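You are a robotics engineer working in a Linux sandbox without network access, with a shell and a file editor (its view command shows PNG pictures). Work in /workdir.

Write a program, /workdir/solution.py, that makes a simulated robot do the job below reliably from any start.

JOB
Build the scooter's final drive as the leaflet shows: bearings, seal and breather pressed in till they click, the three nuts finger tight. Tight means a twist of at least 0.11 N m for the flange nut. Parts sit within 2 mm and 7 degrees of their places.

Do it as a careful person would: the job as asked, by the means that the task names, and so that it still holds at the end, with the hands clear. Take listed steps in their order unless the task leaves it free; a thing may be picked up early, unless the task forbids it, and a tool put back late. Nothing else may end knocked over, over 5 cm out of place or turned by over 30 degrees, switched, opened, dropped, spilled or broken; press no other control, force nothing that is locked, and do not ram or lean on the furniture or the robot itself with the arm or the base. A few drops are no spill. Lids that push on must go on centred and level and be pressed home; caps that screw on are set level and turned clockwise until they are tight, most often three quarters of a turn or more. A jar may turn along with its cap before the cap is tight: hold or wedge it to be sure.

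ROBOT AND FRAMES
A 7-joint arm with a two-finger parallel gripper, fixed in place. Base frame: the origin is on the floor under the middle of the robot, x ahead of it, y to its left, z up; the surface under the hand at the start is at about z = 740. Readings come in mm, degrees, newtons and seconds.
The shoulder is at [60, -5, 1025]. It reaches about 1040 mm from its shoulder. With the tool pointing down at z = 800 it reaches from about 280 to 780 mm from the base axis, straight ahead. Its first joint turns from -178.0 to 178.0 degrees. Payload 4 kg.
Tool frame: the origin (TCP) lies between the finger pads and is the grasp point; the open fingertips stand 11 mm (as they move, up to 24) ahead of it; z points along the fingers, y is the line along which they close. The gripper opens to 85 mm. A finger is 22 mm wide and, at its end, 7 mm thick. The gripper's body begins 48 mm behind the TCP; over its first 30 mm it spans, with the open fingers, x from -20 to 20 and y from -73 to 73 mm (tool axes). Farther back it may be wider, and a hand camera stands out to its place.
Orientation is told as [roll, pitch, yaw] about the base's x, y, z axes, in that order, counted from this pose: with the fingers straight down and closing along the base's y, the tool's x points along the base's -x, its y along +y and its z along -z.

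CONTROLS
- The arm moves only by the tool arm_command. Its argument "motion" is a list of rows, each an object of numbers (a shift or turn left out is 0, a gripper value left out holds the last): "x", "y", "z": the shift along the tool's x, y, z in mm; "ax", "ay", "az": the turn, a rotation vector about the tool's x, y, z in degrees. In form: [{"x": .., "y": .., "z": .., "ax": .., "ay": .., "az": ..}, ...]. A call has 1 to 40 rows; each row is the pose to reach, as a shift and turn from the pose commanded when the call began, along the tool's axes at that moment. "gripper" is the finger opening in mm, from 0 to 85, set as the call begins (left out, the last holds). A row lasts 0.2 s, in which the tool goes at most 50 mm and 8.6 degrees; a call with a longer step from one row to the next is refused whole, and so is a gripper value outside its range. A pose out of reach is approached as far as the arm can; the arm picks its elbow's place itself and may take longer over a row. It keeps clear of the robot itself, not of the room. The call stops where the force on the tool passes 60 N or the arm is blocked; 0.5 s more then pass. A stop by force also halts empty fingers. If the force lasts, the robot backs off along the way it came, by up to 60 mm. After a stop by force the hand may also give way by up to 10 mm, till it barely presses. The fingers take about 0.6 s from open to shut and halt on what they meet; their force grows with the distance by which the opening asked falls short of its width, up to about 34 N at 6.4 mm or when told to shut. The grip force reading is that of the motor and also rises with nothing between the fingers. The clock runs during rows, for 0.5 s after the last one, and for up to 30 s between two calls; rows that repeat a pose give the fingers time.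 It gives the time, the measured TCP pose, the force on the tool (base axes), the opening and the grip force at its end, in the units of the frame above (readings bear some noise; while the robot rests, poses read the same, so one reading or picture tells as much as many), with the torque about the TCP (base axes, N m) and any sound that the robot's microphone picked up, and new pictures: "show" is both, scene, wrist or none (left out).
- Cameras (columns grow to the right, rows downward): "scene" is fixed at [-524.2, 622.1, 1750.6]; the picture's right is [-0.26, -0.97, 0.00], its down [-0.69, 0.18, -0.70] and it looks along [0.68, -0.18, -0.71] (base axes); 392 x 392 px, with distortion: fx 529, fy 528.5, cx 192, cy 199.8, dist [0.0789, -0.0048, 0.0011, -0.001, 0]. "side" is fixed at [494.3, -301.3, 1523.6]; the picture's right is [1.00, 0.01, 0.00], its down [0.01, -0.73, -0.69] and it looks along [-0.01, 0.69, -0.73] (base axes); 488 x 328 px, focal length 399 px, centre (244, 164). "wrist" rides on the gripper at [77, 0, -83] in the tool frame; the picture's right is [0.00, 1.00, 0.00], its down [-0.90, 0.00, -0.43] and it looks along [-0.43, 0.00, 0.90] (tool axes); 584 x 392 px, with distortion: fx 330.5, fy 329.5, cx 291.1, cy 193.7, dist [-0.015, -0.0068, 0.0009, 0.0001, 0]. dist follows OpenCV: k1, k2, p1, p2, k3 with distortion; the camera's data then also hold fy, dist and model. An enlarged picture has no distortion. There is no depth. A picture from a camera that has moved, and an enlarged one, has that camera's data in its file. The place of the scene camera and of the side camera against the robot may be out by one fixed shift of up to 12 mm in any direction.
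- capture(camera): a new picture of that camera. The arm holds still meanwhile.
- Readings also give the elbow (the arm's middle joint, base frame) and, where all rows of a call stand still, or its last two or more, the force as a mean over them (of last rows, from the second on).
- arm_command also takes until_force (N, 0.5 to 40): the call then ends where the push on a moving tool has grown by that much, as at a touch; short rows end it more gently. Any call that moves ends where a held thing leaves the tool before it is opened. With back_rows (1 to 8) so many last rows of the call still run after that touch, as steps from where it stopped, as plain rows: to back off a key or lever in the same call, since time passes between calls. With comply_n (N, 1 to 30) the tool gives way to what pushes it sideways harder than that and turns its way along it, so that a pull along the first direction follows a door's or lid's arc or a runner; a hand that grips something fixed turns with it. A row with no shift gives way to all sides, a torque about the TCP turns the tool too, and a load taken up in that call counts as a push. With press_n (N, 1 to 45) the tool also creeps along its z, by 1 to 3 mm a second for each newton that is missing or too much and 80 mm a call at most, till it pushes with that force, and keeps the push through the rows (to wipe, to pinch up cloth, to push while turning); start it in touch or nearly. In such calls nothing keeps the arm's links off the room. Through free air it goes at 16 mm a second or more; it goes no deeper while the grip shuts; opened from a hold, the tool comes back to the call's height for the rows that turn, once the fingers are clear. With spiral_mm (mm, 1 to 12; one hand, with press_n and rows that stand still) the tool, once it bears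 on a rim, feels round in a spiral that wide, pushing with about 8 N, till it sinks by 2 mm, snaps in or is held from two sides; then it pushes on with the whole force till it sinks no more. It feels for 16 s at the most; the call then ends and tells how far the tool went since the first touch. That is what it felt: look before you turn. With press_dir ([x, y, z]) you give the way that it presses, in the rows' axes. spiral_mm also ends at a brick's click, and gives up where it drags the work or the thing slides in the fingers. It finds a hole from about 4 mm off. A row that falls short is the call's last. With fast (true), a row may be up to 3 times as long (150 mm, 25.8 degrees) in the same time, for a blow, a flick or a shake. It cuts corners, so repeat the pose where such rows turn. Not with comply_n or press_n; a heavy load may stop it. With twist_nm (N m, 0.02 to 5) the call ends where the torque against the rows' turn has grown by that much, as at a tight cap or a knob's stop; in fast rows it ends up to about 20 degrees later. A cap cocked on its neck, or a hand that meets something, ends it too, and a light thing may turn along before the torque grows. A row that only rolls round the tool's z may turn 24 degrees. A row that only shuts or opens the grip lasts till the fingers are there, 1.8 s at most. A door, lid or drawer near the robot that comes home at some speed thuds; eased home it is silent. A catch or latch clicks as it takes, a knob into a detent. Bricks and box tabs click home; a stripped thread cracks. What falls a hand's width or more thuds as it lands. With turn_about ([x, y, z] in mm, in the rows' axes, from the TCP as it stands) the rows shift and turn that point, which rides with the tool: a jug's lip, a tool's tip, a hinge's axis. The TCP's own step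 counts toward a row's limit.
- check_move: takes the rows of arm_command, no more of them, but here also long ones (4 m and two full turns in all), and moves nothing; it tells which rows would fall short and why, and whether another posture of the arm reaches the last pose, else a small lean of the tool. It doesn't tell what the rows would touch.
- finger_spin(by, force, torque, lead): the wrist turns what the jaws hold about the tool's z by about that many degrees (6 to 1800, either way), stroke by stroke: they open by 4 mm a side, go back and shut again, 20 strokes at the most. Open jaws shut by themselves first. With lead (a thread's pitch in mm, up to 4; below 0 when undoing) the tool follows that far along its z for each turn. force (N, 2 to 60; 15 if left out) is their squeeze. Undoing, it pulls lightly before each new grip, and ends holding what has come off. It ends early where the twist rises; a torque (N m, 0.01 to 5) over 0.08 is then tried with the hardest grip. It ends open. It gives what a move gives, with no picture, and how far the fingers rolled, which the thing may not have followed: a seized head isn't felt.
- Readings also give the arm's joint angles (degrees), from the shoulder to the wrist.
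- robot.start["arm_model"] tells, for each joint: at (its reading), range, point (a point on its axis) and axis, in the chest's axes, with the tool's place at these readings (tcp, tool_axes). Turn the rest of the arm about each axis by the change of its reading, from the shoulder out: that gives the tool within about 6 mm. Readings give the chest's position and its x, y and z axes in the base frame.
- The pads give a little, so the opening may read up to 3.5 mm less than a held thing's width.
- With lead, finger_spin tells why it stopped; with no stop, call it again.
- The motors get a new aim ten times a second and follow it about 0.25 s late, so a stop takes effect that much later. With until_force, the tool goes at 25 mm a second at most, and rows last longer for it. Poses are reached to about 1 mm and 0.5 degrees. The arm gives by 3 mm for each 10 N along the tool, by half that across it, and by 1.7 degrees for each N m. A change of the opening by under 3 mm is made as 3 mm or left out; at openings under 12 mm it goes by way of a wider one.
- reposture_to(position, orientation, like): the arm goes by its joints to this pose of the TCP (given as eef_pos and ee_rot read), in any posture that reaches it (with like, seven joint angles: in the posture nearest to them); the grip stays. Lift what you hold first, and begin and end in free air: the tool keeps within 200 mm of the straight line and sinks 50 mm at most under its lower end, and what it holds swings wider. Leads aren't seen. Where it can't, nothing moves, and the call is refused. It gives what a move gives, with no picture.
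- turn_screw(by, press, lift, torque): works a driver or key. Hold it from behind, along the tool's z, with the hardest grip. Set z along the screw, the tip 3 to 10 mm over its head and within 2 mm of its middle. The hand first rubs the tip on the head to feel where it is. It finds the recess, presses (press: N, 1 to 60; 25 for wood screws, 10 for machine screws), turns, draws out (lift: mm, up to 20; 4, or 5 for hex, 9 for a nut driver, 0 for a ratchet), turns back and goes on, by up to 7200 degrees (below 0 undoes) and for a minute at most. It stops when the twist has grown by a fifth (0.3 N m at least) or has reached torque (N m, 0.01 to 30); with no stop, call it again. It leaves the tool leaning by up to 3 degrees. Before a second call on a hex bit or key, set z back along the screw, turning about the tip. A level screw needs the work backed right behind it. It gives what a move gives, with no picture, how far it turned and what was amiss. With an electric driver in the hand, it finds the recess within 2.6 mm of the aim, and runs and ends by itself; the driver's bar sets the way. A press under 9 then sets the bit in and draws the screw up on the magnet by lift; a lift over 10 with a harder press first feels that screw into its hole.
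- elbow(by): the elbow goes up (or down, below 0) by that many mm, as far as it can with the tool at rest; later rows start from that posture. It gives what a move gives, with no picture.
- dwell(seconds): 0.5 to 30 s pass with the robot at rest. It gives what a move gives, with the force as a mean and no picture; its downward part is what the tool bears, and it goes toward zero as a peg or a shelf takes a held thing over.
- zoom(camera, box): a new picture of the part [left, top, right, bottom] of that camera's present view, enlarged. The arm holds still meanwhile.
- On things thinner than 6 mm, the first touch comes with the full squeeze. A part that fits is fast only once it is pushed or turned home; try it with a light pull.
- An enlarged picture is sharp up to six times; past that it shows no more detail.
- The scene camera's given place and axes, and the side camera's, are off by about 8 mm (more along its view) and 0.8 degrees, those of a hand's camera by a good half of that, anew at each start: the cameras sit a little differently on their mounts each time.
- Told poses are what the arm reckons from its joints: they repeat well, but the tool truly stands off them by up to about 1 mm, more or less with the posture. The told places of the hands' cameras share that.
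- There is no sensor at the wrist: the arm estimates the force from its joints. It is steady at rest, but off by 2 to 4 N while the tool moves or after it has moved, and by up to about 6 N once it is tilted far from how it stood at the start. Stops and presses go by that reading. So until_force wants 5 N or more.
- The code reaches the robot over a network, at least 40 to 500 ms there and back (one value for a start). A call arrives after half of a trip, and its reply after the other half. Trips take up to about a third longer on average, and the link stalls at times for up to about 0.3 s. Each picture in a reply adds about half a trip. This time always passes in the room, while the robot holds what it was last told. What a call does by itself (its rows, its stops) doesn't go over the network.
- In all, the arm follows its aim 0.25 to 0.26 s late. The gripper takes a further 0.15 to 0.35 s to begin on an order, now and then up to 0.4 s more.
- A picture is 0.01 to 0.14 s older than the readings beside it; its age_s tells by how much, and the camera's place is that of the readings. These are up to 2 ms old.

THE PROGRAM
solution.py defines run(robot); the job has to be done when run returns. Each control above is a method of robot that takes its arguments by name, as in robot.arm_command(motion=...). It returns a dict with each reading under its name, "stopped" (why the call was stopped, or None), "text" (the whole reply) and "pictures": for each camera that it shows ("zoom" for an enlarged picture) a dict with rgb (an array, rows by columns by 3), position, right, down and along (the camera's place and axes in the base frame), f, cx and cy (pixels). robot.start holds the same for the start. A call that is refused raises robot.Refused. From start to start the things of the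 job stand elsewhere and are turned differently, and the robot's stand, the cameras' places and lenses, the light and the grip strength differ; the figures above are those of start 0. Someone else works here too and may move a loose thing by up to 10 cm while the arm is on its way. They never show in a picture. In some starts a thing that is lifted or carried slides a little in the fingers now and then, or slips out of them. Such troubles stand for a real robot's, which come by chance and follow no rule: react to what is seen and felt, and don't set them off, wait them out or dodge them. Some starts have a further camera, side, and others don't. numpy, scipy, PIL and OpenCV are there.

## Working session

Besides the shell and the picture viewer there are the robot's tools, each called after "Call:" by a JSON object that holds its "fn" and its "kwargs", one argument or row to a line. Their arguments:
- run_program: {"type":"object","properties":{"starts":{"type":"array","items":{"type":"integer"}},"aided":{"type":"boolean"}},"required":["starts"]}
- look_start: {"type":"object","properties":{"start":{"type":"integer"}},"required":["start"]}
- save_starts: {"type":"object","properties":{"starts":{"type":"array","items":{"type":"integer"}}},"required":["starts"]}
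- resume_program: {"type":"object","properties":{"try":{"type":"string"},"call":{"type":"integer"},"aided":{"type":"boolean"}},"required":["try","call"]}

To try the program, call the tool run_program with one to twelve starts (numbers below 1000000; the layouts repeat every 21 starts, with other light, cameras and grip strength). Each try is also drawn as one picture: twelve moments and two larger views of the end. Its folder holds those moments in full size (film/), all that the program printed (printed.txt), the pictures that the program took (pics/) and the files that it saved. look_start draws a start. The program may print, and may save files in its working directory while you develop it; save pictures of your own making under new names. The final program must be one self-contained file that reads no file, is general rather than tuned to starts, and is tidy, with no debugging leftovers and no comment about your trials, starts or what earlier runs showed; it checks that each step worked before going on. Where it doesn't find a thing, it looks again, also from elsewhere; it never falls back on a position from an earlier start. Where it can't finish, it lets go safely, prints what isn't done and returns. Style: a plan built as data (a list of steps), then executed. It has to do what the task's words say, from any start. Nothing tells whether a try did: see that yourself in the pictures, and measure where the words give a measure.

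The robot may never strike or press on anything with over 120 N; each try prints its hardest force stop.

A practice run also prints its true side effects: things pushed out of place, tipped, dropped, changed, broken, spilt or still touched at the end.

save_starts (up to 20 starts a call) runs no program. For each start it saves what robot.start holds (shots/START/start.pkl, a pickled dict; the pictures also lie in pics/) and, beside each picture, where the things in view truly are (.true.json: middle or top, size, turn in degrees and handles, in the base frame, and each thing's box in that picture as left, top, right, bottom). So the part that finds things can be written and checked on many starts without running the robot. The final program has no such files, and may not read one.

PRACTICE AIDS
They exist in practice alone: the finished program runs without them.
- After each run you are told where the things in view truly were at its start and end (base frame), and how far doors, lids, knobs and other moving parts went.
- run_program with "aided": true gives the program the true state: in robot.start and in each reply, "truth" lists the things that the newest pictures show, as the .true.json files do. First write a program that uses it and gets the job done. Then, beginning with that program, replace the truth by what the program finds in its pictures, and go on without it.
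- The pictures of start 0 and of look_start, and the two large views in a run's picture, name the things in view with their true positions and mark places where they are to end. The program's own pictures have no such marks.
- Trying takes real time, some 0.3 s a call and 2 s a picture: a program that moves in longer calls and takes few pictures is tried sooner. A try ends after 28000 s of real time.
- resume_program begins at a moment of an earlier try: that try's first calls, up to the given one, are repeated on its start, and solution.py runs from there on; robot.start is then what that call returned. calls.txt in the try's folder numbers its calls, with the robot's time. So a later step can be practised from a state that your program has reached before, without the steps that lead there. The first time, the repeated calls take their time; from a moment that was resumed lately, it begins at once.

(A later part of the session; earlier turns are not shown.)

```bash
cd /workdir; ls -la . dev; wc -l dev/*.py; cat dev/vision.py
```

```text
.:
total 92
drwxr-xr-x  7 agent agent  4096 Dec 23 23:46 .
drwxr-xr-x 22 root  root   4096 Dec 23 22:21 ..
drwxr-xr-x  2 agent agent  4096 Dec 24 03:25 dev
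drwxr-xr-x  2 agent agent  4096 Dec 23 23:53 pics
drwxr-xr-x 39 agent agent  4096 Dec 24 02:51 runs
drwxr-xr-x 23 agent agent  4096 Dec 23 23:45 shots
-rw-r--r--  1 agent agent 63123 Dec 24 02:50 solution.py
drwxr-xr-x  3 agent agent  4096 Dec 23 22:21 start0

dev:
total 2056
drwxr-xr-x 2 agent agent   4096 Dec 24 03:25 .
drwxr-xr-x 7 agent agent   4096 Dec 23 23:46 ..
-rw-r--r-- 1 agent agent   6117 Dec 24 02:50 arm.py
-rw-r--r-- 1 agent agent   1403 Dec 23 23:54 ba0.py
-rw-r--r-- 1 agent agent    607 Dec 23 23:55 ba1.pkl
-rw-r--r-- 1 agent agent   1571 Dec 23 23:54 ba1.py
-rw-r--r-- 1 agent agent   1317 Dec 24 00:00 ba2.py
-rw-r--r-- 1 agent agent    899 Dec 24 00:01 ba3.py
-rw-r--r-- 1 agent agent   3113 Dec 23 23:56 base.py
-rw-r--r-- 1 agent agent    705 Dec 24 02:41 build.py
-rw-r--r-- 1 agent agent    208 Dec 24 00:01 cal0.npy
-rw-r--r-- 1 agent agent   4303 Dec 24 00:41 cals.pkl
-rw-r--r-- 1 agent agent   1036 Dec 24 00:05 dist.py
-rw-r--r-- 1 agent agent   4703 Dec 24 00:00 efit.py
-rw-r--r-- 1 agent agent   1512 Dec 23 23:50 exp1.py
-rw-r--r-- 1 agent agent   2704 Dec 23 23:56 exp2.py
-rw-r--r-- 1 agent agent   2037 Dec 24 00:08 exp3.py
-rw-r--r-- 1 agent agent    400 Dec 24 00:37 gal.py
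-rw-r--r-- 1 agent agent   1151 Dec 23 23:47 geo.py
-rw-r--r-- 1 agent agent  21420 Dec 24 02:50 job.py
-rw-r--r-- 1 agent agent  55719 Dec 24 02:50 lib.py
-rw-r--r-- 1 agent agent   3281 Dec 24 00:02 m2.py
-rw-r--r-- 1 agent agent    861 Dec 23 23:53 mont.py
-rw-r--r-- 1 agent agent   4505 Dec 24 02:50 rec.py
-rw-r--r-- 1 agent agent    982 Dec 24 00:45 show.py
-rw-r--r-- 1 agent agent   2450 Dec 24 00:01 side.py
-rw-r--r-- 1 agent agent    728 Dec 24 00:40 t1.py
-rw-r--r-- 1 agent agent    718 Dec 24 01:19 t10.py
-rw-r--r-- 1 agent agent   1191 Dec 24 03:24 t11.py
-rw-r--r-- 1 agent agent   2252 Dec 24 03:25 t12.py
-rw-r--r-- 1 agent agent   1332 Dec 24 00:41 t2.py
-rw-r--r-- 1 agent agent    497 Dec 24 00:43 t3.py
-rw-r--r-- 1 agent agent   1405 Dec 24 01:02 t4.py
-rw-r--r-- 1 agent agent 908656 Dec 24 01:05 t4_0.pkl
-rw-r--r-- 1 agent agent 903917 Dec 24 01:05 t4_1.pkl
-rw-r--r-- 1 agent agent    822 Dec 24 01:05 t5.py
-rw-r--r-- 1 agent agent    543 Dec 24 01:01 t6.py
-rw-r--r-- 1 agent agent   1593 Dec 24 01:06 t7.py
-rw-r--r-- 1 agent agent    988 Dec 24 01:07 t8.py
-rw-r--r-- 1 agent agent   1576 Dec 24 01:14 t9.py
-rw-r--r-- 1 agent agent   1467 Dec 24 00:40 tools.py
-rw-r--r-- 1 agent agent  28148 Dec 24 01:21 vision.py
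-rw-r--r-- 1 agent agent    790 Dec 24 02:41 x1.py
-rw-r--r-- 1 agent agent   1167 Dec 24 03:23 z1.py
   143 dev/arm.py
    24 dev/ba0.py
    23 dev/ba1.py
    24 dev/ba2.py
    18 dev/ba3.py
    57 dev/base.py
     9 dev/build.py
    19 dev/dist.py
    89 dev/efit.py
    32 dev/exp1.py
    50 dev/exp2.py
    39 dev/exp3.py
    11 dev/gal.py
    27 dev/geo.py
   460 dev/job.py
  1175 dev/lib.py
    51 dev/m2.py
    15 dev/mont.py
    62 dev/rec.py
    21 dev/show.py
    30 dev/side.py
    12 dev/t1.py
    13 dev/t10.py
    23 dev/t11.py
    35 dev/t12.py
    23 dev/t2.py
     8 dev/t3.py
    25 dev/t4.py
    11 dev/t5.py
    11 dev/t6.py
    27 dev/t7.py
    16 dev/t8.py
    25 dev/t9.py
    18 dev/tools.py
   571 dev/vision.py
    14 dev/x1.py
    19 dev/z1.py
  3230 total
import colorsys

import cv2
import numpy as np
from numpy.linalg import inv, norm
from scipy.spatial.transform import Rotation

# ---------------------------------------------------------------- poses (4 x 4, mm, degrees)

UP = np.array([0.0, 0.0, 1.0])
FINGERS_DOWN = np.diag([-1.0, 1.0, -1.0, 1.0])


def pose_of(position=(0, 0, 0), yaw=0.0, pitch=0.0, roll=0.0):
    pose = np.eye(4)
    pose[:3, :3] = Rotation.from_euler("xyz", [roll, pitch, yaw], degrees=True).as_matrix()
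    pose[:3, 3] = position
    return pose


def hand_pose(position, yaw, pitch=0.0, roll=0.0):
    return pose_of(position, yaw, pitch, roll) @ FINGERS_DOWN


def hand_angles(pose):
    """Yaw, pitch and roll of the hand."""
    return Rotation.from_matrix((pose @ FINGERS_DOWN)[:3, :3]).as_euler("xyz", degrees=True)[::-1]


def apply(pose, points):
    return np.asarray(points, float) @ pose[:3, :3].T + pose[:3, 3]


def shifted(pose, shift):
    return pose_of(shift) @ pose


def nudged(pose, step):
    """The pose shifted by step[:3] and turned about its own origin by step[3:], in outer axes."""
    out = shifted(pose, step[:3])
    out[:3, :3] = Rotation.from_rotvec(step[3:], degrees=True).as_matrix() @ pose[:3, :3]
    return out


def yaw_of(pose):
    return np.degrees(np.arctan2(pose[1, 0], pose[0, 0]))


def tilt_of(pose):
    return np.degrees(np.arccos(np.clip(pose[2, 2], -1, 1)))


def wrap(angle, period=360.0):
    return (angle + period / 2) % period - period / 2


def heading(angle):
    angle = np.radians(angle)
    return np.stack([np.cos(angle), np.sin(angle), 0 * angle], -1)


def unit(vectors):
    return vectors / np.maximum(norm(vectors, axis=-1, keepdims=True), 1e-9)


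# ---------------------------------------------------------------- what the parts look like
# An edge is a row (point, tangent); a solid is an upright tube (x, y, inner r, outer r, foot, top).

def loop(corners, z, spacing=2.0):
    """Edge points along a closed polygon at height z."""
    corners = np.asarray(corners, float)[:, :2]
    sides = np.roll(corners, -1, 0) - corners
    ends = np.cumsum(norm(sides, axis=1))
    count = max(20, int(ends[-1] / spacing))
    way = (np.arange(count) + 0.5) * ends[-1] / count
    side = np.searchsorted(ends, way)
    along = unit(sides[side])
    points = corners[side] + sides[side] - along * (ends[side] - way)[:, None]
    return np.column_stack([points, np.full(count, z), along, np.zeros(count)])


def ring(radius, z, centre=(0, 0)):
    return loop(radius * heading(np.arange(0, 360, 2.0))[:, :2] + centre, z)


def teeth(count, z):
    """The outline of a module 2 gear with a tooth on its x axis."""
    flank = [(-2.5, 1.9), (-1.0, 1.72), (0.0, 1.42), (1.0, 1.0), (2.0, 0.45)]
    if count < 20:
        flank = [(-2.5, 1.3), (-1.0, 1.5), (0.0, 1.42), (1.0, 1.05), (2.0, 0.4)]
    profile = [(r, -w) for r, w in flank] + flank[::-1]
    return loop([(count + r) * heading(360 * k / count + np.degrees(w / (count + r)))
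                 for k in range(count) for r, w in profile], z, 1.3)


SHAFT_X = {"input": -42.0, "counter": -2.0, "output": 42.0}
STUDS = [(-74.0, 0.0), (64.0, 41.0), (64.0, -41.0)]
DOWEL_HOLES = [(-24.0, 37.0), (10.0, -43.0)]
NIPPLE = (-36.0, 0.0)
LOBES = np.array([(-42.0, 28.0), (-2.0, 40.5), (42.0, 44.0)])
NORMALS = heading(np.arange(0, 360, 2.0))[:, :2]
SUPPORT = NORMALS[:, :1] * LOBES[:, 0] + LOBES[:, 1]


def housing(inset, z, spacing=2.5):
    """The outline shared by case, gasket and cover, drawn in by inset."""
    lobe = LOBES[SUPPORT.argmax(1)]
    return loop(NORMALS * (lobe[:, 1:] - inset) + lobe[:, :1] * (1, 0), z, spacing)


def depth_in_housing(edges):
    return (SUPPORT.max(1) - edges[:, :2] @ NORMALS.T).min(1)


def flange(z, insets, stud_lug, dowel_lug):
    """Housing outlines with the five lugs on them."""
    lugs = [(c, stud_lug) for c in STUDS] + [(c, dowel_lug) for c in DOWEL_HOLES]
    band = np.vstack([housing(inset, z) for inset in insets])
    free = np.all([norm(band[:, :2] - c, axis=1) > r for c, r in lugs], 0)
    bows = np.vstack([ring(r, z, c) for c, r in lugs])
    return np.vstack([band[free], bows[depth_in_housing(bows) < insets[0]]])


def tubes(*sections, at=((0, 0),)):
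    return [(*centre, *section) for centre in at for section in sections]


def blocked(points, eye, solids):
    """Which points are hidden from an eye above by upright solids."""
    if not len(solids) or not len(points):
        return np.zeros(len(points), bool)
    slope = ((eye - points) / (eye[2] - points[:, 2:]))[:, None, :2]
    swept = np.vstack([points[:, :2], points[:, :2] + slope[:, 0] * (solids[:, 5].max() - points[:, 2:])])
    solids = solids[((solids[:, :2] + solids[:, 3:4] > swept.min(0))
                     & (solids[:, :2] - solids[:, 3:4] < swept.max(0))).all(1) & (solids[:, 5] > points[:, 2].min())]
    low = np.maximum(solids[:, 4] - points[:, 2:], 0.5)
    high = solids[:, 5] - points[:, 2:]
    start = points[:, None, :2] - solids[:, :2]
    nearest = -(start * slope).sum(2) / np.maximum((slope * slope).sum(2), 1e-9)
    first, last, least = (norm(start + slope * rise[..., None], axis=2)
                          for rise in (low, high, np.clip(nearest, low, high)))
    return ((high > low) & (least < solids[:, 3] - 0.05)
            & (np.maximum(first, last) > solids[:, 2] + 0.05)).any(1)


class Shape:
    """Sharp edges, solids, smooth barrels (solids seen by their outline) and a patch of colour.

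    period is the turn after which the shape looks the same again, 0 for a round one."""

    def __init__(self, edges, solids, colour, patch, barrels=(), period=0.0, usual=0.9):
        self.edges = np.vstack(edges)
        self.barrels = np.array(barrels, float).reshape(-1, 6)
        self.solids = np.vstack([np.array(solids, float).reshape(-1, 6), self.barrels])
        self.colour, self.patch, self.period, self.usual = colour, patch[:, :3], period, usual
        self.height = self.solids[:, 5].max()
        self.radius = (norm(self.solids[:, :2], axis=1) + self.solids[:, 3]).max()
        skin = np.vstack([self.edges[:, :3]] + [
            radius * heading(np.arange(0, 360, min(90, 170 / radius))) + (x, y, z)
            for x, y, _, radius, foot, top in self.solids for z in np.arange(top, foot, -10)])
        self.skin = skin[np.unique(np.round(skin / 3), axis=0, return_index=True)[1]]

    def solids_at(self, pose):
        out = self.solids.copy()
        middle = apply(pose, np.column_stack([out[:, :2], out[:, 4:].mean(1)]))
        out[:, 4:] += (middle[:, 2] - out[:, 4:].mean(1))[:, None]
        out[:, :2] = middle[:, :2]
        return out

    def outline(self, pose, eye):
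        """Points and tangents of the edges that face the eye."""
        eye = apply(inv(pose), eye)
        edges = [self.edges]
        for x, y, _, radius, foot, top in self.barrels:
            sight = eye[:2] - (x, y)
            if norm(sight) > 2.5 * radius:
                z = np.arange(foot + 1, top - 0.5, 2.0)
                for sign in (1, -1):
                    angle = np.degrees(np.arctan2(sight[1], sight[0])
                                       + sign * np.arccos(radius / norm(sight)))
                    points = radius * heading(angle) + (x, y, 0) + np.outer(z, UP)
                    edges.append(np.hstack([points, np.tile(UP, (len(z), 1))]))
        edges = np.vstack(edges)
        edges = edges[~blocked(edges[:, :3], eye, self.solids)]
        return apply(pose, edges[:, :3]), edges[:, 3:] @ pose[:3, :3].T


def gear(count, hub, colour):
    return Shape([teeth(count, 10), ring(count - 6, 10), ring(11.4, hub - 0.3), ring(8.65, hub),
                  ring(7.65, hub - 1)],
                 tubes((count - 6, count - 2.5, 0, 10), (count - 2.5, count + 2, 0, 0.1),
                       (7.65, count - 2.5, 0, 7), (7.65, 11.4, 0, hub - 1)),
                 colour, ring(count - 4.3, 10), period=360 / count, usual=0.75)


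def lugs(stud, dowel):
    return tubes(stud, at=STUDS) + tubes(dowel, at=DOWEL_HOLES)


def slab(inset, foot, top):
    return [(x, 0, 0, np.interp(x, *LOBES.T) - inset, foot, top) for x in np.linspace(-42, 42, 9)]


def leaflet():
    """An A3 board that leans back along x from its foot."""
    slant = pose_of((0, 0, 5), pitch=-60)
    border = loop([(0, -210), (0, 210), (297, 210), (297, -210)], 0, 6)
    border = np.hstack([apply(slant, border[:, :3]), border[:, 3:] @ slant[:3, :3].T])
    shape = Shape([border], tubes((0, 1, 0, 1), at=[(0, 210)]), "steel", border, period=360)
    shape.skin = apply(slant, np.stack(np.meshgrid(range(0, 300, 8), range(-210, 211, 10), 0), -1).reshape(-1, 3))
    return shape


SEATS = [(x, 0.0) for x in SHAFT_X.values()]
SHAPES = {
    "leaflet": leaflet(),
    "case": Shape(
        [flange(28, (0, 6), 10, 8.5), loop([(-100, -65), (100, -65), (100, 65), (-100, 65)], 11.2, 6)]
        + [ring(r, 23.1, c) for c in SEATS for r in (17.65, 19.9)]
        + [ring(4.25, 28, c) for c in DOWEL_HOLES] + [ring(3, 86, c) for c in STUDS],
        tubes((0, 3, 11, 28), at=housing(3, 0, 5)[:, :2]) + tubes((17.65, 19.9, 11, 23.1), at=SEATS)
        + lugs((0, 10, 11, 28), (4.25, 8.5, 11, 28)) + slab(0, 11, 16),
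        "steel", housing(3, 28), barrels=tubes((0, 4, 28, 85), at=STUDS), period=360),
    "bearing": Shape(
        [ring(17.45, 9.8), ring(17.45, 1.2), ring(14.6, 10.8), ring(10.3, 10.8), ring(7.7, 10.4)],
        tubes((7.7, 17.45, 0, 9.8), (8.5, 16.5, 0, 11)), "warm", ring(12.5, 10.6)),
    "countershaft": Shape(
        [teeth(12, 24.5), ring(5.35, 50.5), ring(7.35, 48.5)],
        tubes((0, 7.35, 0, 12), (0, 10, 12, 24.5), (0, 5.35, 48.5, 50.5)), "dark", ring(3, 50.5),
        barrels=tubes((0, 7.35, 24.5, 48.5)), period=30, usual=0.55),
    "output shaft": Shape(
        [ring(9.5, 13), ring(5.6, 80.5), ring(7.35, 78.5), ring(7.35, 13)],
        tubes((0, 7.35, 0, 10.5), (0, 9.5, 10.5, 13), (0, 5.6, 78.5, 80.5)), "steel", ring(3, 80.5),
        barrels=tubes((0, 7.35, 13, 78.5)), usual=0.75),
    "input shaft": Shape(
        [teeth(12, 35), ring(5.35, 50), ring(7.35, 48)],
        tubes((0, 7.35, 0, 10), (0, 9.25, 10, 22), (0, 10, 22, 35), (0, 5.35, 48, 50)),
        "warm", ring(3, 50), barrels=tubes((0, 7.35, 35, 48)), period=30, usual=0.65),
    "large gear": gear(32, 20, "dark"),
    "small gear": gear(28, 16, "steel"),
    "collar": Shape(
        [ring(11, 8.8), ring(11, 0.2), ring(8.5, 9), ring(7.7, 8.2), ring(7.7, 0.8)],
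        tubes((7.7, 11, 0, 8.2), (8.5, 10.8, 0, 9)), "warm", ring(9.7, 9)),
    "washer": Shape(
        [ring(14, 2), ring(7.7, 2)], tubes((7.7, 14, 0, 2)), "steel", ring(11, 2)),
    "dowel": Shape(
        [ring(2.7, 22), ring(4, 20.7)], tubes((0, 2.7, 0, 22)), "steel", ring(1.3, 22),
        barrels=tubes((0, 4, 1, 20.7)), usual=0.75),
    "gasket": Shape(
        [flange(1.5, (0, 6), 10, 8.5)] + [ring(4.8, 1.5, c) for c in STUDS + DOWEL_HOLES],
        tubes((0, 3, 0, 1.5), at=housing(3, 0, 5)[:, :2]) + lugs((4.8, 10, 0, 1.5), (4.8, 8.5, 0, 1.5)),
        "green", housing(3, 1.5), period=360),
    "cover": Shape(
        [flange(42.5, (2,), 9.5, 0), ring(9.5, 60), ring(11, 58.5), ring(17.8, 45.6, SEATS[2]),
         ring(15.05, 45.8, SEATS[2]), ring(7.85, 42.3, SEATS[2]), ring(3.8, 50.3, NIPPLE)]
        + [ring(4.7, 42.5, c) for c in STUDS],
        slab(2, 0, 42.5) + slab(0, 0, 12) + lugs((4.7, 9.5, 0, 42.5), (4.5, 8.5, 0, 12))
        + tubes((0, 11, 42.5, 58.5), (0, 9.5, 42.5, 60)) + tubes((0, 3.8, 42.5, 50.3), at=[NIPPLE])
        + tubes((14.3, 17.8, 42.5, 45.6), at=SEATS[2:]),
< truncated lines 357-391 >
...  xx, yy, xy = (gx * gx).sum(2), (gy * gy).sum(2), (gx * gy).sum(2)
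    floor = max(4 * float(np.median(xx + yy)), (2.5 / blur) ** 2)
    return np.dstack([xx - yy, 2 * xy]) / (xx + yy + floor)[..., None]


def doubled(tangents):
    """What edge_field reads on an edge with these image tangents."""
    x, y = unit(tangents).T
    return np.stack([y * y - x * x, -2 * x * y], 1)


def sample(image, pixels):
    pixels = np.asarray(pixels, np.float32)
    return cv2.remap(image, pixels[..., 0], pixels[..., 1], cv2.INTER_LINEAR)


class View:
    """An undistorted picture of the hand camera, with the poses at which it was taken."""

    def __init__(self, picture, opening, correction):
        axes = np.column_stack([picture[key] for key in ("right", "down", "along")])
        self.told = pose_of(picture["position"])
        self.told[:3, :3] = Rotation.from_matrix(axes).as_matrix()
        self.hand = self.told @ inv(MOUNT)
        self.camera = self.told @ correction
        self.focal, self.centre = picture["f"], np.array([picture["cx"], picture["cy"]])
        self.image = np.asarray(picture["rgb"], np.float32)
        self.smooth = cv2.GaussianBlur(self.image, (0, 0), 0.9)
        self.fingers = [box * (1, side, 1) for box in finger_boxes(opening) for side in (1, -1)]
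        self.solids = np.zeros((0, 6))
        self.fields = {}

    @property
    def eye(self):
        return self.camera[:3, 3]

    def project(self, points):
        local = (points - self.eye) @ self.camera[:3, :3]
        return local[..., :2] / np.maximum(local[..., 2:], 1) * self.focal + self.centre

    def scale(self, point):
        """Pixels per mm at a point."""
        return self.focal / max((point - self.eye) @ self.camera[:3, 2], 1)

    def field(self, blur):
        blur = max(0.8, round(blur * 2) / 2)
        if blur not in self.fields:
            self.fields[blur] = edge_field(self.image, blur)
        return self.fields[blur]

    def shows(self, points):
        """Which points are in the picture, and behind neither the fingers nor the known solids."""
        pixels = self.project(points)
        clear = ((pixels > 3) & (pixels < np.array(self.image.shape[1::-1]) - 4)).all(1)
        to_hand = inv(self.hand)
        local = apply(to_hand, points)
        sight = apply(to_hand, self.eye) - local + 1e-9
        for box in self.fingers:
            crossings = (box[:, None] - local) / sight
            enter, leave = crossings.min(0).max(1), crossings.max(0).min(1)
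            clear &= (enter > leave) | (leave < 0)
        return clear & ~blocked(points, self.eye, self.solids)

    def ground(self, z, pitch):
        """Corner and size, in cells of that pitch, of the patch of a level plane that is in view."""
        corners = np.array([(0, 0), (0, 1), (1, 0), (1, 1)]) * self.image.shape[1::-1]
        rays = np.column_stack([(corners - self.centre) / self.focal, np.ones(4)]) @ self.camera[:3, :3].T
        spots = self.eye[:2] + np.clip(rays[:, :2] / -rays[:, 2:] * (self.eye[2] - z), -330, 330)
        return spots.min(0), tuple(int(n) for n in np.ptp(spots, axis=0) / pitch + 1)

    def plan(self, z, origin, size, pitch):
        """The two channels of the edge field as seen from straight above the plane at height z."""
        if (z, pitch, *origin) not in self.fields:
            lens = np.array([[self.focal, 0, self.centre[0]], [0, self.focal, self.centre[1]], [0, 0, 1]])
            cells = np.column_stack([pitch * np.eye(3)[:, :2], np.array([*origin, z]) - self.eye])
            free = np.full(self.image.shape[:2], 255, np.uint8)
            for box in self.fingers:
                corners = np.stack(np.meshgrid(*box.T), -1).reshape(-1, 3)
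                cv2.fillConvexPoly(free, cv2.convexHull(self.project(apply(self.hand, corners)).astype(np.int32)), 0)
            blur = 0.35 * pitch * self.focal / (self.eye[2] - z)
            image, free = (cv2.warpPerspective(layer, lens @ self.camera[:3, :3].T @ cells, size,
                                               flags=cv2.INTER_LINEAR | cv2.WARP_INVERSE_MAP)
                           for layer in (cv2.GaussianBlur(self.image, (0, 0), blur), free))
            field = edge_field(image, 0.7) * (cv2.erode(free, np.ones((5, 5))) > 250)[..., None]
            self.fields[(z, pitch, *origin)] = cv2.split(field)
        return self.fields[(z, pitch, *origin)]

    def has_colour(self, shape, pose):
        """Whether the shape's patch shows in its colour."""
        patch = apply(pose, shape.patch)
        around = apply(pose, ring(shape.radius + 6, 0)[:, :3])
        seen = [points[self.shows(points)] for points in (patch, around)]
        if min(map(len, seen)) < 4:
            return False
        inside, outside = (np.median(sample(self.smooth, self.project(points)[None])[0], 0) for points in seen)
        hue, saturation, value = colorsys.rgb_to_hsv(*inside)
        hue = wrap(360 * hue)
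        return {"warm": saturation > 0.22 and 12 < hue < 65,
                "red": saturation > 0.35 and -25 < hue < 14,
                "green": saturation > 0.18 and 80 < hue < 170,
                "steel": saturation < 0.25 and value > 90 and inside[0] > 1.1 * outside[0],
                "dark": saturation < 0.3 and value < 215}[shape.colour]

    def share(self, shape, pose):
        """How much of the shape's outline is in view."""
        return self.shows(shape.outline(pose, self.eye)[0]).mean()

    def outline(self, shape, pose):
        points, tangents = shape.outline(pose, self.eye)
        shown = self.shows(points)
        return points[shown], tangents[shown]

    def match(self, shape, pose, shifts=np.zeros((1, 3)), blur=0.3, most=1000):
        """How well the shape's edges lie on the picture's, from 0 to 1, for each shift of it."""
        points, tangents = self.outline(shape, pose)
        if len(points) < 12:
            return np.zeros(len(shifts))
        every = len(points) // most + 1
        points, tangents = points[::every], tangents[::every]
        wanted = doubled(self.project(points + 0.1 * tangents) - self.project(points))
        field = self.field(blur * self.scale(pose[:3, 3]))
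        return (sample(field, self.project(points + shifts[:, None])) * wanted).sum(2).mean(1)

    def edge_gaps(self, shape, pose, reach):
        """Outline points, their normals across the line of sight, and the way to the nearest edge."""
        points, tangents = self.outline(shape, pose)
        if len(points) < 12:
            return np.zeros((0, 3)), np.zeros((0, 3)), np.zeros(0)
        normals = unit(np.cross(tangents, points - self.eye))
        step = 0.5 / self.scale(points.mean(0))
        reach = max(reach, 4 * step)
        ways = np.arange(-reach - 2 * step, reach + 2.5 * step, step)
        across = points[:, None] + normals[:, None] * ways[:, None]
        profile = sum(sample(self.smooth, self.project(across + tangents[:, None] * step * k))
                      for k in (-2, 0, 2)) / 3
        slope, ways = norm(profile[:, 2:] - profile[:, :-2], axis=2), ways[2:-2]
        before, here, after = slope[:, :-2], slope[:, 1:-1], slope[:, 2:]
        worth = np.minimum(here, 14) * np.exp(-(ways / reach) ** 2) * (here >= before) * (here > after)
        best = np.arange(len(points)), worth.argmax(1)
        bend = np.minimum(before[best] - 2 * here[best] + after[best], -1e-6)
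        gaps = ways[best[1]] + step * 0.5 * (before[best] - after[best]) / bend
        found = worth[best] > 1.5
        return points[found], normals[found], gaps[found]


def scan(view, shape, pose, reach, turn=0.0, axes=np.eye(3)[:2], step=0.5):
    """The best match of the shape within reach (mm, along two axes) and turn (degrees) of a pose."""
    step = max(step, reach / 24)
    ticks = np.arange(-round(reach / step), round(reach / step) + 1) * step
    shifts = np.stack(np.meshgrid(ticks, ticks), -1).reshape(-1, 2) @ axes
    turn, notch = min(turn, shape.period / 2), np.degrees(1.3 * step / shape.radius)
    best = (-1.0, pose)
    for angle in np.linspace(-turn, turn, 2 * int(np.ceil(turn / notch)) + 1):
        turned = pose @ pose_of(yaw=angle)
        scores = view.match(shape, turned, shifts, 0.6 * step, 250)
        if scores.max() > best[0]:
            best = scores.max(), shifted(turned, shifts[scores.argmax()])
    return best[1]


def leverage(points, normals, pivot):
    """How far each point goes along its normal for a shift and a turn (degrees) about the pivot."""
    return np.hstack([normals, np.radians(np.cross(points - pivot, normals))])


def robust_step(rows, gaps, reach, drift, spread):
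    """The step that closes the gaps, outliers aside, while drift + step stays within spread."""
    hold = (0.6 / np.maximum(spread, 1e-4)) ** 2
    step = np.zeros(len(spread))
    for _ in range(8):
        weights = 1 / (1 + ((gaps - rows @ step) / max(reach / 4, 0.1)) ** 2)
        step = np.linalg.solve(rows.T @ (rows * weights[:, None]) + np.diag(hold),
                               rows.T @ (weights * gaps) - hold * drift)
    return step


def fit(views, shape, pose, spread, axes=np.eye(3), reaches=(1.2, 0.8, 0.5, 0.4)):
    """Draw the shape onto the pictures' edges; spread is how far each of six ways may give."""
    frame, drift = np.kron(np.eye(2), axes), np.zeros(6)
    for reach in reaches:
        points, normals, gaps = (np.concatenate(parts) for parts in
                                 zip(*(view.edge_gaps(shape, pose, reach) for view in views)))
        step = robust_step(leverage(points, normals, pose[:3, 3]) @ frame, gaps, reach, drift,
                           np.array(spread, float))
        pose, drift = nudged(pose, frame @ step), drift + step
    return pose


def calibrate(views, pose):
    """The camera's true pose on its mount, and the case's pose, from several views of the case."""
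    shape, correction, drift = SHAPES["case"], np.eye(4), np.zeros(12)
    spread = np.array([20, 20, 0.5, 0, 0, 10, 5, 5, 5, 1, 1, 1], float)
    seen = [fit([view], shape, scan(view, shape, pose, 16, 2), (9, 9, 9, 1, 1, 5), reaches=(3, 2, 1, 0.6))
            for view in views]
    for reach in (None, None, 0.8, 0.5, 0.4):
        rows, gaps = [], []
        for view, alone in zip(views, seen):
            if reach is None:
                view.camera = view.told
                points, normals, gap = view.edge_gaps(shape, alone, 0.6)
                on_edge = points + normals * gap[:, None]
                carry = view.told @ correction @ inv(view.told)
                points, normals = apply(pose @ inv(alone), points), normals @ carry[:3, :3].T
                gap = ((apply(carry, on_edge) - points) * normals).sum(1)
            view.camera = view.told @ correction
            if reach is not None:
                points, normals, gap = view.edge_gaps(shape, pose, reach)
            rows.append(np.hstack([leverage(points, normals, pose[:3, 3]),
                                   -leverage(points, normals, view.eye) @ np.kron(np.eye(2), view.told[:3, :3])]))
            gaps.append(gap)
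        step = robust_step(np.vstack(rows), np.concatenate(gaps), reach or 6, drift, spread)
        pose, correction, drift = nudged(pose, step[:6]), nudged(correction, step[6:]), drift + step
    for view in views:
        view.camera = view.told @ correction
    return correction, pose


def peaks(view, shape, floor, count, taken=()):
    """The poses, anywhere in the picture but on taken ground, at which the shape's top edges fit best."""
    pitch, least_share = (2.5, 0.2) if shape.radius > 50 else (1.0, 0.1)
    origin, size = view.ground(floor, pitch)
    points, tangents = shape.outline(np.eye(4), 1e5 * UP)
    levels = np.round(points[:, 2] / 4)
    layers = [levels == level for level in np.unique(levels)
              if (level or shape.height < 3) and (levels == level).mean() > least_share]
    total = np.sum(layers)
    fields = [view.plan(floor + round(points[layer, 2].mean()), origin, size, pitch) for layer in layers]
    half = int(norm(points[np.any(layers, 0), :2], axis=1).max() / pitch) + 2
    turns = int(np.ceil(np.radians(shape.period) * half / 2.5)) or 1
    best, best_yaw = np.zeros(size[::-1], np.float32), np.zeros(size[::-1])
    for yaw in np.arange(turns) * shape.period / turns:
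        turn, score = pose_of(yaw=yaw), 0
        for layer, field in zip(layers, fields):
            kernel = np.zeros((2 * half + 1, 2 * half + 1, 2), np.float32)
            columns, rows = np.round(apply(turn, points[layer])[:, :2] / pitch + half).astype(int).T
            np.add.at(kernel, (rows, columns), doubled(apply(turn, tangents[layer])[:, :2]) / total)
            score = score + sum(cv2.filter2D(field[k], -1, kernel[..., k], borderType=cv2.BORDER_CONSTANT)
                                for k in (0, 1))
        best_yaw[score > best] = yaw
        best = np.maximum(best, score)
    for x, y, _, radius, _, _ in taken:
        cell = (np.array([x, y]) - origin) / pitch
        cv2.circle(best, (int(cell[0]), int(cell[1])), int((radius + 4) / pitch), 0, -1)
    found, top = [], best.max()
    for _ in range(count):
        _, score, _, (column, row) = cv2.minMaxLoc(best)
        if score < max(0.2, 0.5 * top):
            break
        found.append(pose_of((*(origin + pitch * np.array([column, row])), floor), best_yaw[row, column]))
        cv2.circle(best, (column, row), 8, 0, -1)
    return found


def detect(views, shape, floors, count, taken):
    """Up to count poses of the shape, standing on one of the floors, on which the pictures agree."""
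    tried, found = [], []
    for view in views:
        hits = [pose for pose in peaks(view, shape, floors[0], 12, taken) if view.has_colour(shape, pose)]
        for pose in hits[:count + 1]:
            if any(norm(pose[:2, 3] - other[:2, 3]) < 6 for other in tried):
                continue
            pose = scan(view, shape, pose, 2 + shape.radius / 12, 4, step=0.7 + shape.radius / 150)
            pose = fit([view], shape, pose, (2, 2, 0, 0, 0, 3), reaches=(1.5, 1))
            witnesses = [other for other in views if other.share(shape, pose) > 0.6]
            if not witnesses or np.mean([other.has_colour(shape, pose) for other in witnesses]) < 0.5:
                continue
            sight = view.eye - apply(pose, shape.height * UP)
            choices = [fit(witnesses, shape, shifted(pose, sight / sight[2] * (floor - pose[2, 3])),
                           (2, 2, 0, 0, 0, 3), reaches=(1.5, 1)) for floor in floors]
            scores = [np.mean([other.match(shape, choice)[0] for other in witnesses]) for choice in choices]
            found.append((max(scores), choices[int(np.argmax(scores))]))
            if max(scores) > 0.6:
                tried.append(pose)
    kept = []
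    for score, pose in sorted(found, key=lambda entry: -entry[0]):
        if score > 0.55 * shape.usual and all(norm(pose[:2, 3] - other[:2, 3]) > 15 for other in kept):
            kept.append(pose)
    return kept[:count]
```

```bash
cd /workdir; cat dev/arm.py; cat dev/rec.py; cat dev/build.py
```

```text
# ---------------------------------------------------------------- moving the arm

SHOULDER = np.array([60.0, 0.0, 1025.0])
WRIST_BEHIND_TCP, ARM_SPAN, MOST_TWIST = 312.0, 712.0, 155.0
FRAME = np.array([584, 392])
LENS = 330.0, np.array([291.1, 193.7])
HAND_BODY = np.array([[(-20, 0, -78), (20, 73, -48)], [(-45, 0, -190), (45, 48, -78)],
                      [(40, 0, -115), (100, 48, -68)]], float)


class Trouble(Exception):
    """A step went wrong; the text says how."""


def bearing_of(point):
    return np.degrees(np.arctan2(point[1] - SHOULDER[1], point[0] - SHOULDER[0]))


def range_of(point):
    return float(norm(point[:2] - SHOULDER[:2]))


def polar(pose):
    """Bearing, range, height, wrist roll (0 with the camera outward), pitch and roll of the hand."""
    point, (yaw, pitch, roll) = pose[:3, 3], hand_angles(pose)
    return np.array([bearing_of(point), range_of(point), point[2],
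                     wrap(yaw - bearing_of(point) + 180), pitch, roll])


def from_polar(bearing, distance, height, twist=0.0, pitch=0.0, roll=0.0):
    point = SHOULDER * (1, 1, 0) + distance * heading(bearing) + height * UP
    return hand_pose(point, bearing + twist - 180, pitch, roll)


def stretch(pose):
    return norm(pose[:3, 3] - WRIST_BEHIND_TCP * pose[:3, 2] - SHOULDER)


def reachable(pose):
    return stretch(pose) <= ARM_SPAN and abs(polar(pose)[3]) <= MOST_TWIST


def clearance(pose, opening, points):
    """The least distance from the hand to the points."""
    local = apply(inv(pose), points)
    local[:, 1] = abs(local[:, 1])
    boxes = np.vstack([finger_boxes(opening), HAND_BODY])
    outside = np.maximum(np.maximum(boxes[:, :1] - local, local - boxes[:, 1:]), 0)
    return np.sqrt((outside * outside).sum(2).min(initial=1e4))


class Arm:
    """The robot's controls in terms of poses in the base frame."""

    def __init__(self, robot):
        self.robot, self.correction = robot, np.eye(4)
        self.pose, self.holding = np.eye(4), False
        self.note(robot.start)

    def note(self, reply):
        """Take in a reply. self.pose is the commanded pose, which under a load is not the measured one."""
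        self.reply, self.opening = reply, reply["opening"]
        self.measured = hand_pose(reply["eef_pos"], *reply["ee_rot"][::-1])
        astray = norm(self.measured[:3, 3] - self.pose[:3, 3]) > 2.5 and norm(reply["contact_force"]) < 4.5
        if reply["stopped"] or astray:
            self.pose = self.measured
        return reply

    def follow(self, way, **options):
        """Go through the poses. Only a touch that was asked for may end the way early."""
        while way:
            leg, way = way[:20], way[20:]
            rows = []
            for pose in leg:
                step = inv(self.pose) @ pose
                turn = Rotation.from_matrix(step[:3, :3]).as_rotvec(degrees=True)
                rows.append(dict(zip(("x", "y", "z", "ax", "ay", "az"), map(float, [*step[:3, 3], *turn]))))
            reply = self.robot.arm_command(motion=rows, **options)
            self.pose = leg[-1]
            stopped = self.note(reply)["stopped"]
            if stopped and "held thing" in stopped:
                if self.holding:
                    self.holding = False
                    raise Trouble("the part slipped out of the fingers")
            elif stopped and not {"until_force", "press_n", "twist_nm"} & set(options):
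                raise Trouble(f"the arm {stopped}")
            if stopped:
                break

    def move(self, *goals, stride=40.0, **options):
        """Go to each goal in turn, swinging round the shoulder rather than across it."""
        way, here = [], polar(self.pose)
        for goal in goals:
            change = polar(goal) - here
            length = norm([np.radians(change[0]) * (here[1] + max(change[1], 0)), *change[1:3]])
            turn = norm([change[0] + change[3], *change[4:]])
            count = int(np.ceil(max(length / stride, turn / 8, 1)))
            way += [from_polar(*(here + change * (k + 1) / count)) for k in range(count)]
            here = here + change
        self.follow(way + way[-1:], **options)

    def lift(self, rise, **options):
        self.move(shifted(self.pose, rise * UP), **options)

    def roll(self, angle, sink=0.0, notch=23.5, **options):
        """Let the fingers move, then turn about the tool's axis, clockwise as seen from the wrist."""
        shares = np.linspace(0, 1, int(np.ceil(abs(angle) / notch)) + 1)
        self.follow([self.pose @ pose_of(sink * share * UP, angle * share) for share in shares], **options)

    def fingers(self, opening):
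        self.holding = False
        self.follow([self.pose] * 3, gripper=float(opening))

    def press(self, force, rows=8, **options):
        """Push straight down, ease off again, and tell the pose reached under the load."""
        self.follow([self.pose] * rows, press_n=float(force), press_dir=(-self.pose[2, :3]).tolist(), **options)
        deepest = self.pose = self.measured
        for _ in range(5):
            load = self.reply["contact_force"][2]
            if load < 4:
                break
            self.lift(load / 1.8, stride=8)
        self.pose = self.measured
        return deepest

    def picture(self, box):
        reply = self.robot.zoom(camera="wrist", box=[int(round(side)) for side in box])
        view = View(reply["pictures"]["zoom"], self.opening, self.correction)
        self.pose = view.hand
        return view

    def look_at(self, points, margin):
        """An enlarged picture that holds the points with a margin (mm) round them."""
        local = apply(inv(self.pose @ MOUNT @ self.correction), np.atleast_2d(points))
        depth = np.maximum(local[:, 2:], 40)
        low, high = (np.clip((local[:, :2] + side) / depth * LENS[0] + LENS[1], 0, FRAME)
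                     for side in (-margin, margin))
        low, high = low.min(0), high.max(0)
        size = FRAME * max(1 / 6, *((high - low) / FRAME))
        corner = np.clip((low + high - size) / 2, 0, FRAME - size)
        return self.picture([*corner, *(corner + size)])


# ======== development recorder
import time; T0 = time.time()
import pickle, base64, zlib, traceback
np.set_printoptions(precision=2, suppress=True, linewidth=170)
LOG = []; PICS = []; OUT = open("trace.txt", "w"); NCALL = [CFG.get("call", 0)]
_print = print
def print(*a):
    _print("#", *a, file=OUT); OUT.flush()
def trace(*a): _print(*a, file=OUT); OUT.flush()
class Spy:
    def __init__(s, r): s.r = r; s.start = r.start; s.Refused = r.Refused
    def __getattr__(s, n):
        def f(**kw):
            r = getattr(s.r, n)(**kw); NCALL[0] += 1
            o = {k: (np.round(v, 2).tolist() if k != "show" and k != "camera" else v) for k, v in kw.items() if k not in ("motion", "press_dir")}
            if n == "zoom":
                s.truth = r.get("truth"); trace(NCALL[0], "zoom pic", len(PICS))
            elif "eef_pos" in r:
                extra = [l for l in r["text"].split("\n") if l.split(":")[0] not in ("time_s", "eef_pos", "ee_rot", "contact_force", "torque", "opening", "gripper_force", "joint angles", "elbow", "chest position", "chest axes", "mean force", "stops so far", "joints allow a turn about the tool's z of")]
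                trace(NCALL[0], "%ds" % (time.time() - T0), n[:3], len(kw.get("motion", [])), o, "t", r["time_s"], r["eef_pos"], r["ee_rot"], "F", r["contact_force"], "w", r["opening"], r["gripper_force"], "|".join(extra).replace("the force on the tool changed by as much as was asked; the commanded pose now lies on the row's line, as far along as the tool got", "FORCE"))
            return r
        return f
_vinit = View.__init__
def vinit(s, picture, opening, correction):
    _vinit(s, picture, opening, correction); s.idx = len(PICS)
    PICS.append(dict(picture, rgb=cv2.imencode(".webp", np.asarray(picture["rgb"]), [cv2.IMWRITE_WEBP_QUALITY, 101])[1], opening=opening, correction=correction, truth=getattr(SPY[0], "__dict__", {}).get("truth")))
View.__init__ = vinit
_fit = fit
def fit(views, shape, pose, *a, **k):
    out = _fit(views, shape, pose, *a, **k)
    kind = [n for n, x in SHAPES.items() if x is shape][0]
    if not QUIET[0]:
        LOG.append(dict(views=[v.idx for v in views], kind=kind, start=pose, pose=out, solids=views[-1].solids))
        trace("   fit", kind, [v.idx for v in views], out[:3, 3], "d", out[:3, 3] - pose[:3, 3], "yaw %.1f tilt %.1f" % (yaw_of(out), tilt_of(out)), "q %.2f" % views[-1].match(shape, out)[0])
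    return out
QUIET = [False]; SPY = [None]
KIND = {'gear case on its stand':'case','dark countershaft':'countershaft','long output shaft':'output shaft','golden input shaft':'input shaft','large final gear':'large gear','smaller counter gear':'small gear','bronze collar':'collar','countershaft washer':'washer','case dowel':'dowel','green case gasket':'gasket','gear case cover':'cover','ball bearing':'bearing','flange nut':'nut','oil seal':'seal','red breather cap':'breather'}
def state(job):
    d = {k: v for k, v in job.__dict__.items() if k not in ("robot", "arm", "loose", "built", "held")}
    return dict(d=d, loose=[(p.kind, p.pose) for p in job.loose], built={k: (p.kind, p.pose) for k, p in job.built.items()}, cor=job.arm.correction, call=NCALL[0])
_stock = Job.take_stock
def stock(s, views):
    q = QUIET[0]; QUIET[0] = True; n = len(s.loose); _stock(s, views); QUIET[0] = q
    trace("   found", [(p.kind, np.round(p.point).tolist()) for p in s.loose[n:]])
Job.take_stock = stock
def run(robot):
    robot = SPY[0] = Spy(robot); job = Job(robot); S = {}
    try:
        if "state" in CFG:
            st = pickle.loads(zlib.decompress(base64.b64decode(CFG["state"]))); job.__dict__.update(st["d"]); job.arm.correction = st["cor"]
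            job.loose = [Part(*p) for p in st["loose"]]; job.built = {k: Part(*p) for k, p in st["built"].items()}
        else:
            QUIET[0] = True; job.find_case(); job.calibrate(); job.find_leaflet(); job.survey(); QUIET[0] = False
            trace("stock", len(job.loose), job.leaflet is not None, job.arm.correction[:3, 3], job.case[:3, 3])
        for k in CFG["steps"]:
            job.arm.lift(0.01) if CFG.get('mark') else None; S[k] = state(job); trace("=== step", k, PLAN[k].name, "from call", NCALL[0]); job.do(PLAN[k])
        job.travel(job.aloft(job.arm.pose, 30), 24); S[k + 1] = state(job)
        job.look(job.case[:3, 3] + 40 * UP, 70)
    except Exception as e: print(traceback.format_exc()); _print('END', k if S else -1, repr(e)[:150])
    finally: pickle.dump(dict(log=LOG, pics=PICS, states=S), open("log.pkl", "wb"))
"""build.py 'steps' [run_dir|-] [extra.py] : development build"""
import sys,pickle,base64,zlib
cfg=dict(steps=list(eval(sys.argv[1])))
if len(sys.argv)>2 and sys.argv[2]!='-':
    st=pickle.load(open(sys.argv[2]+'/log.pkl','rb'))['states'][cfg['steps'][0]]
    cfg['state']=base64.b64encode(zlib.compress(pickle.dumps(st))).decode();cfg['call']=st['call'];print('resume at call',st['call'])
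src='from dataclasses import dataclass\n'+''.join(open(f'/workdir/dev/{n}.py').read() for n in('vision','arm','job'))
open('/workdir/dev/lib.py','w').write(src)
open('/workdir/solution.py','w').write(src+f'\nCFG={cfg!r}\n'+open('/workdir/dev/rec.py').read()+(open(sys.argv[3]).read() if len(sys.argv)>3 else ''))
```

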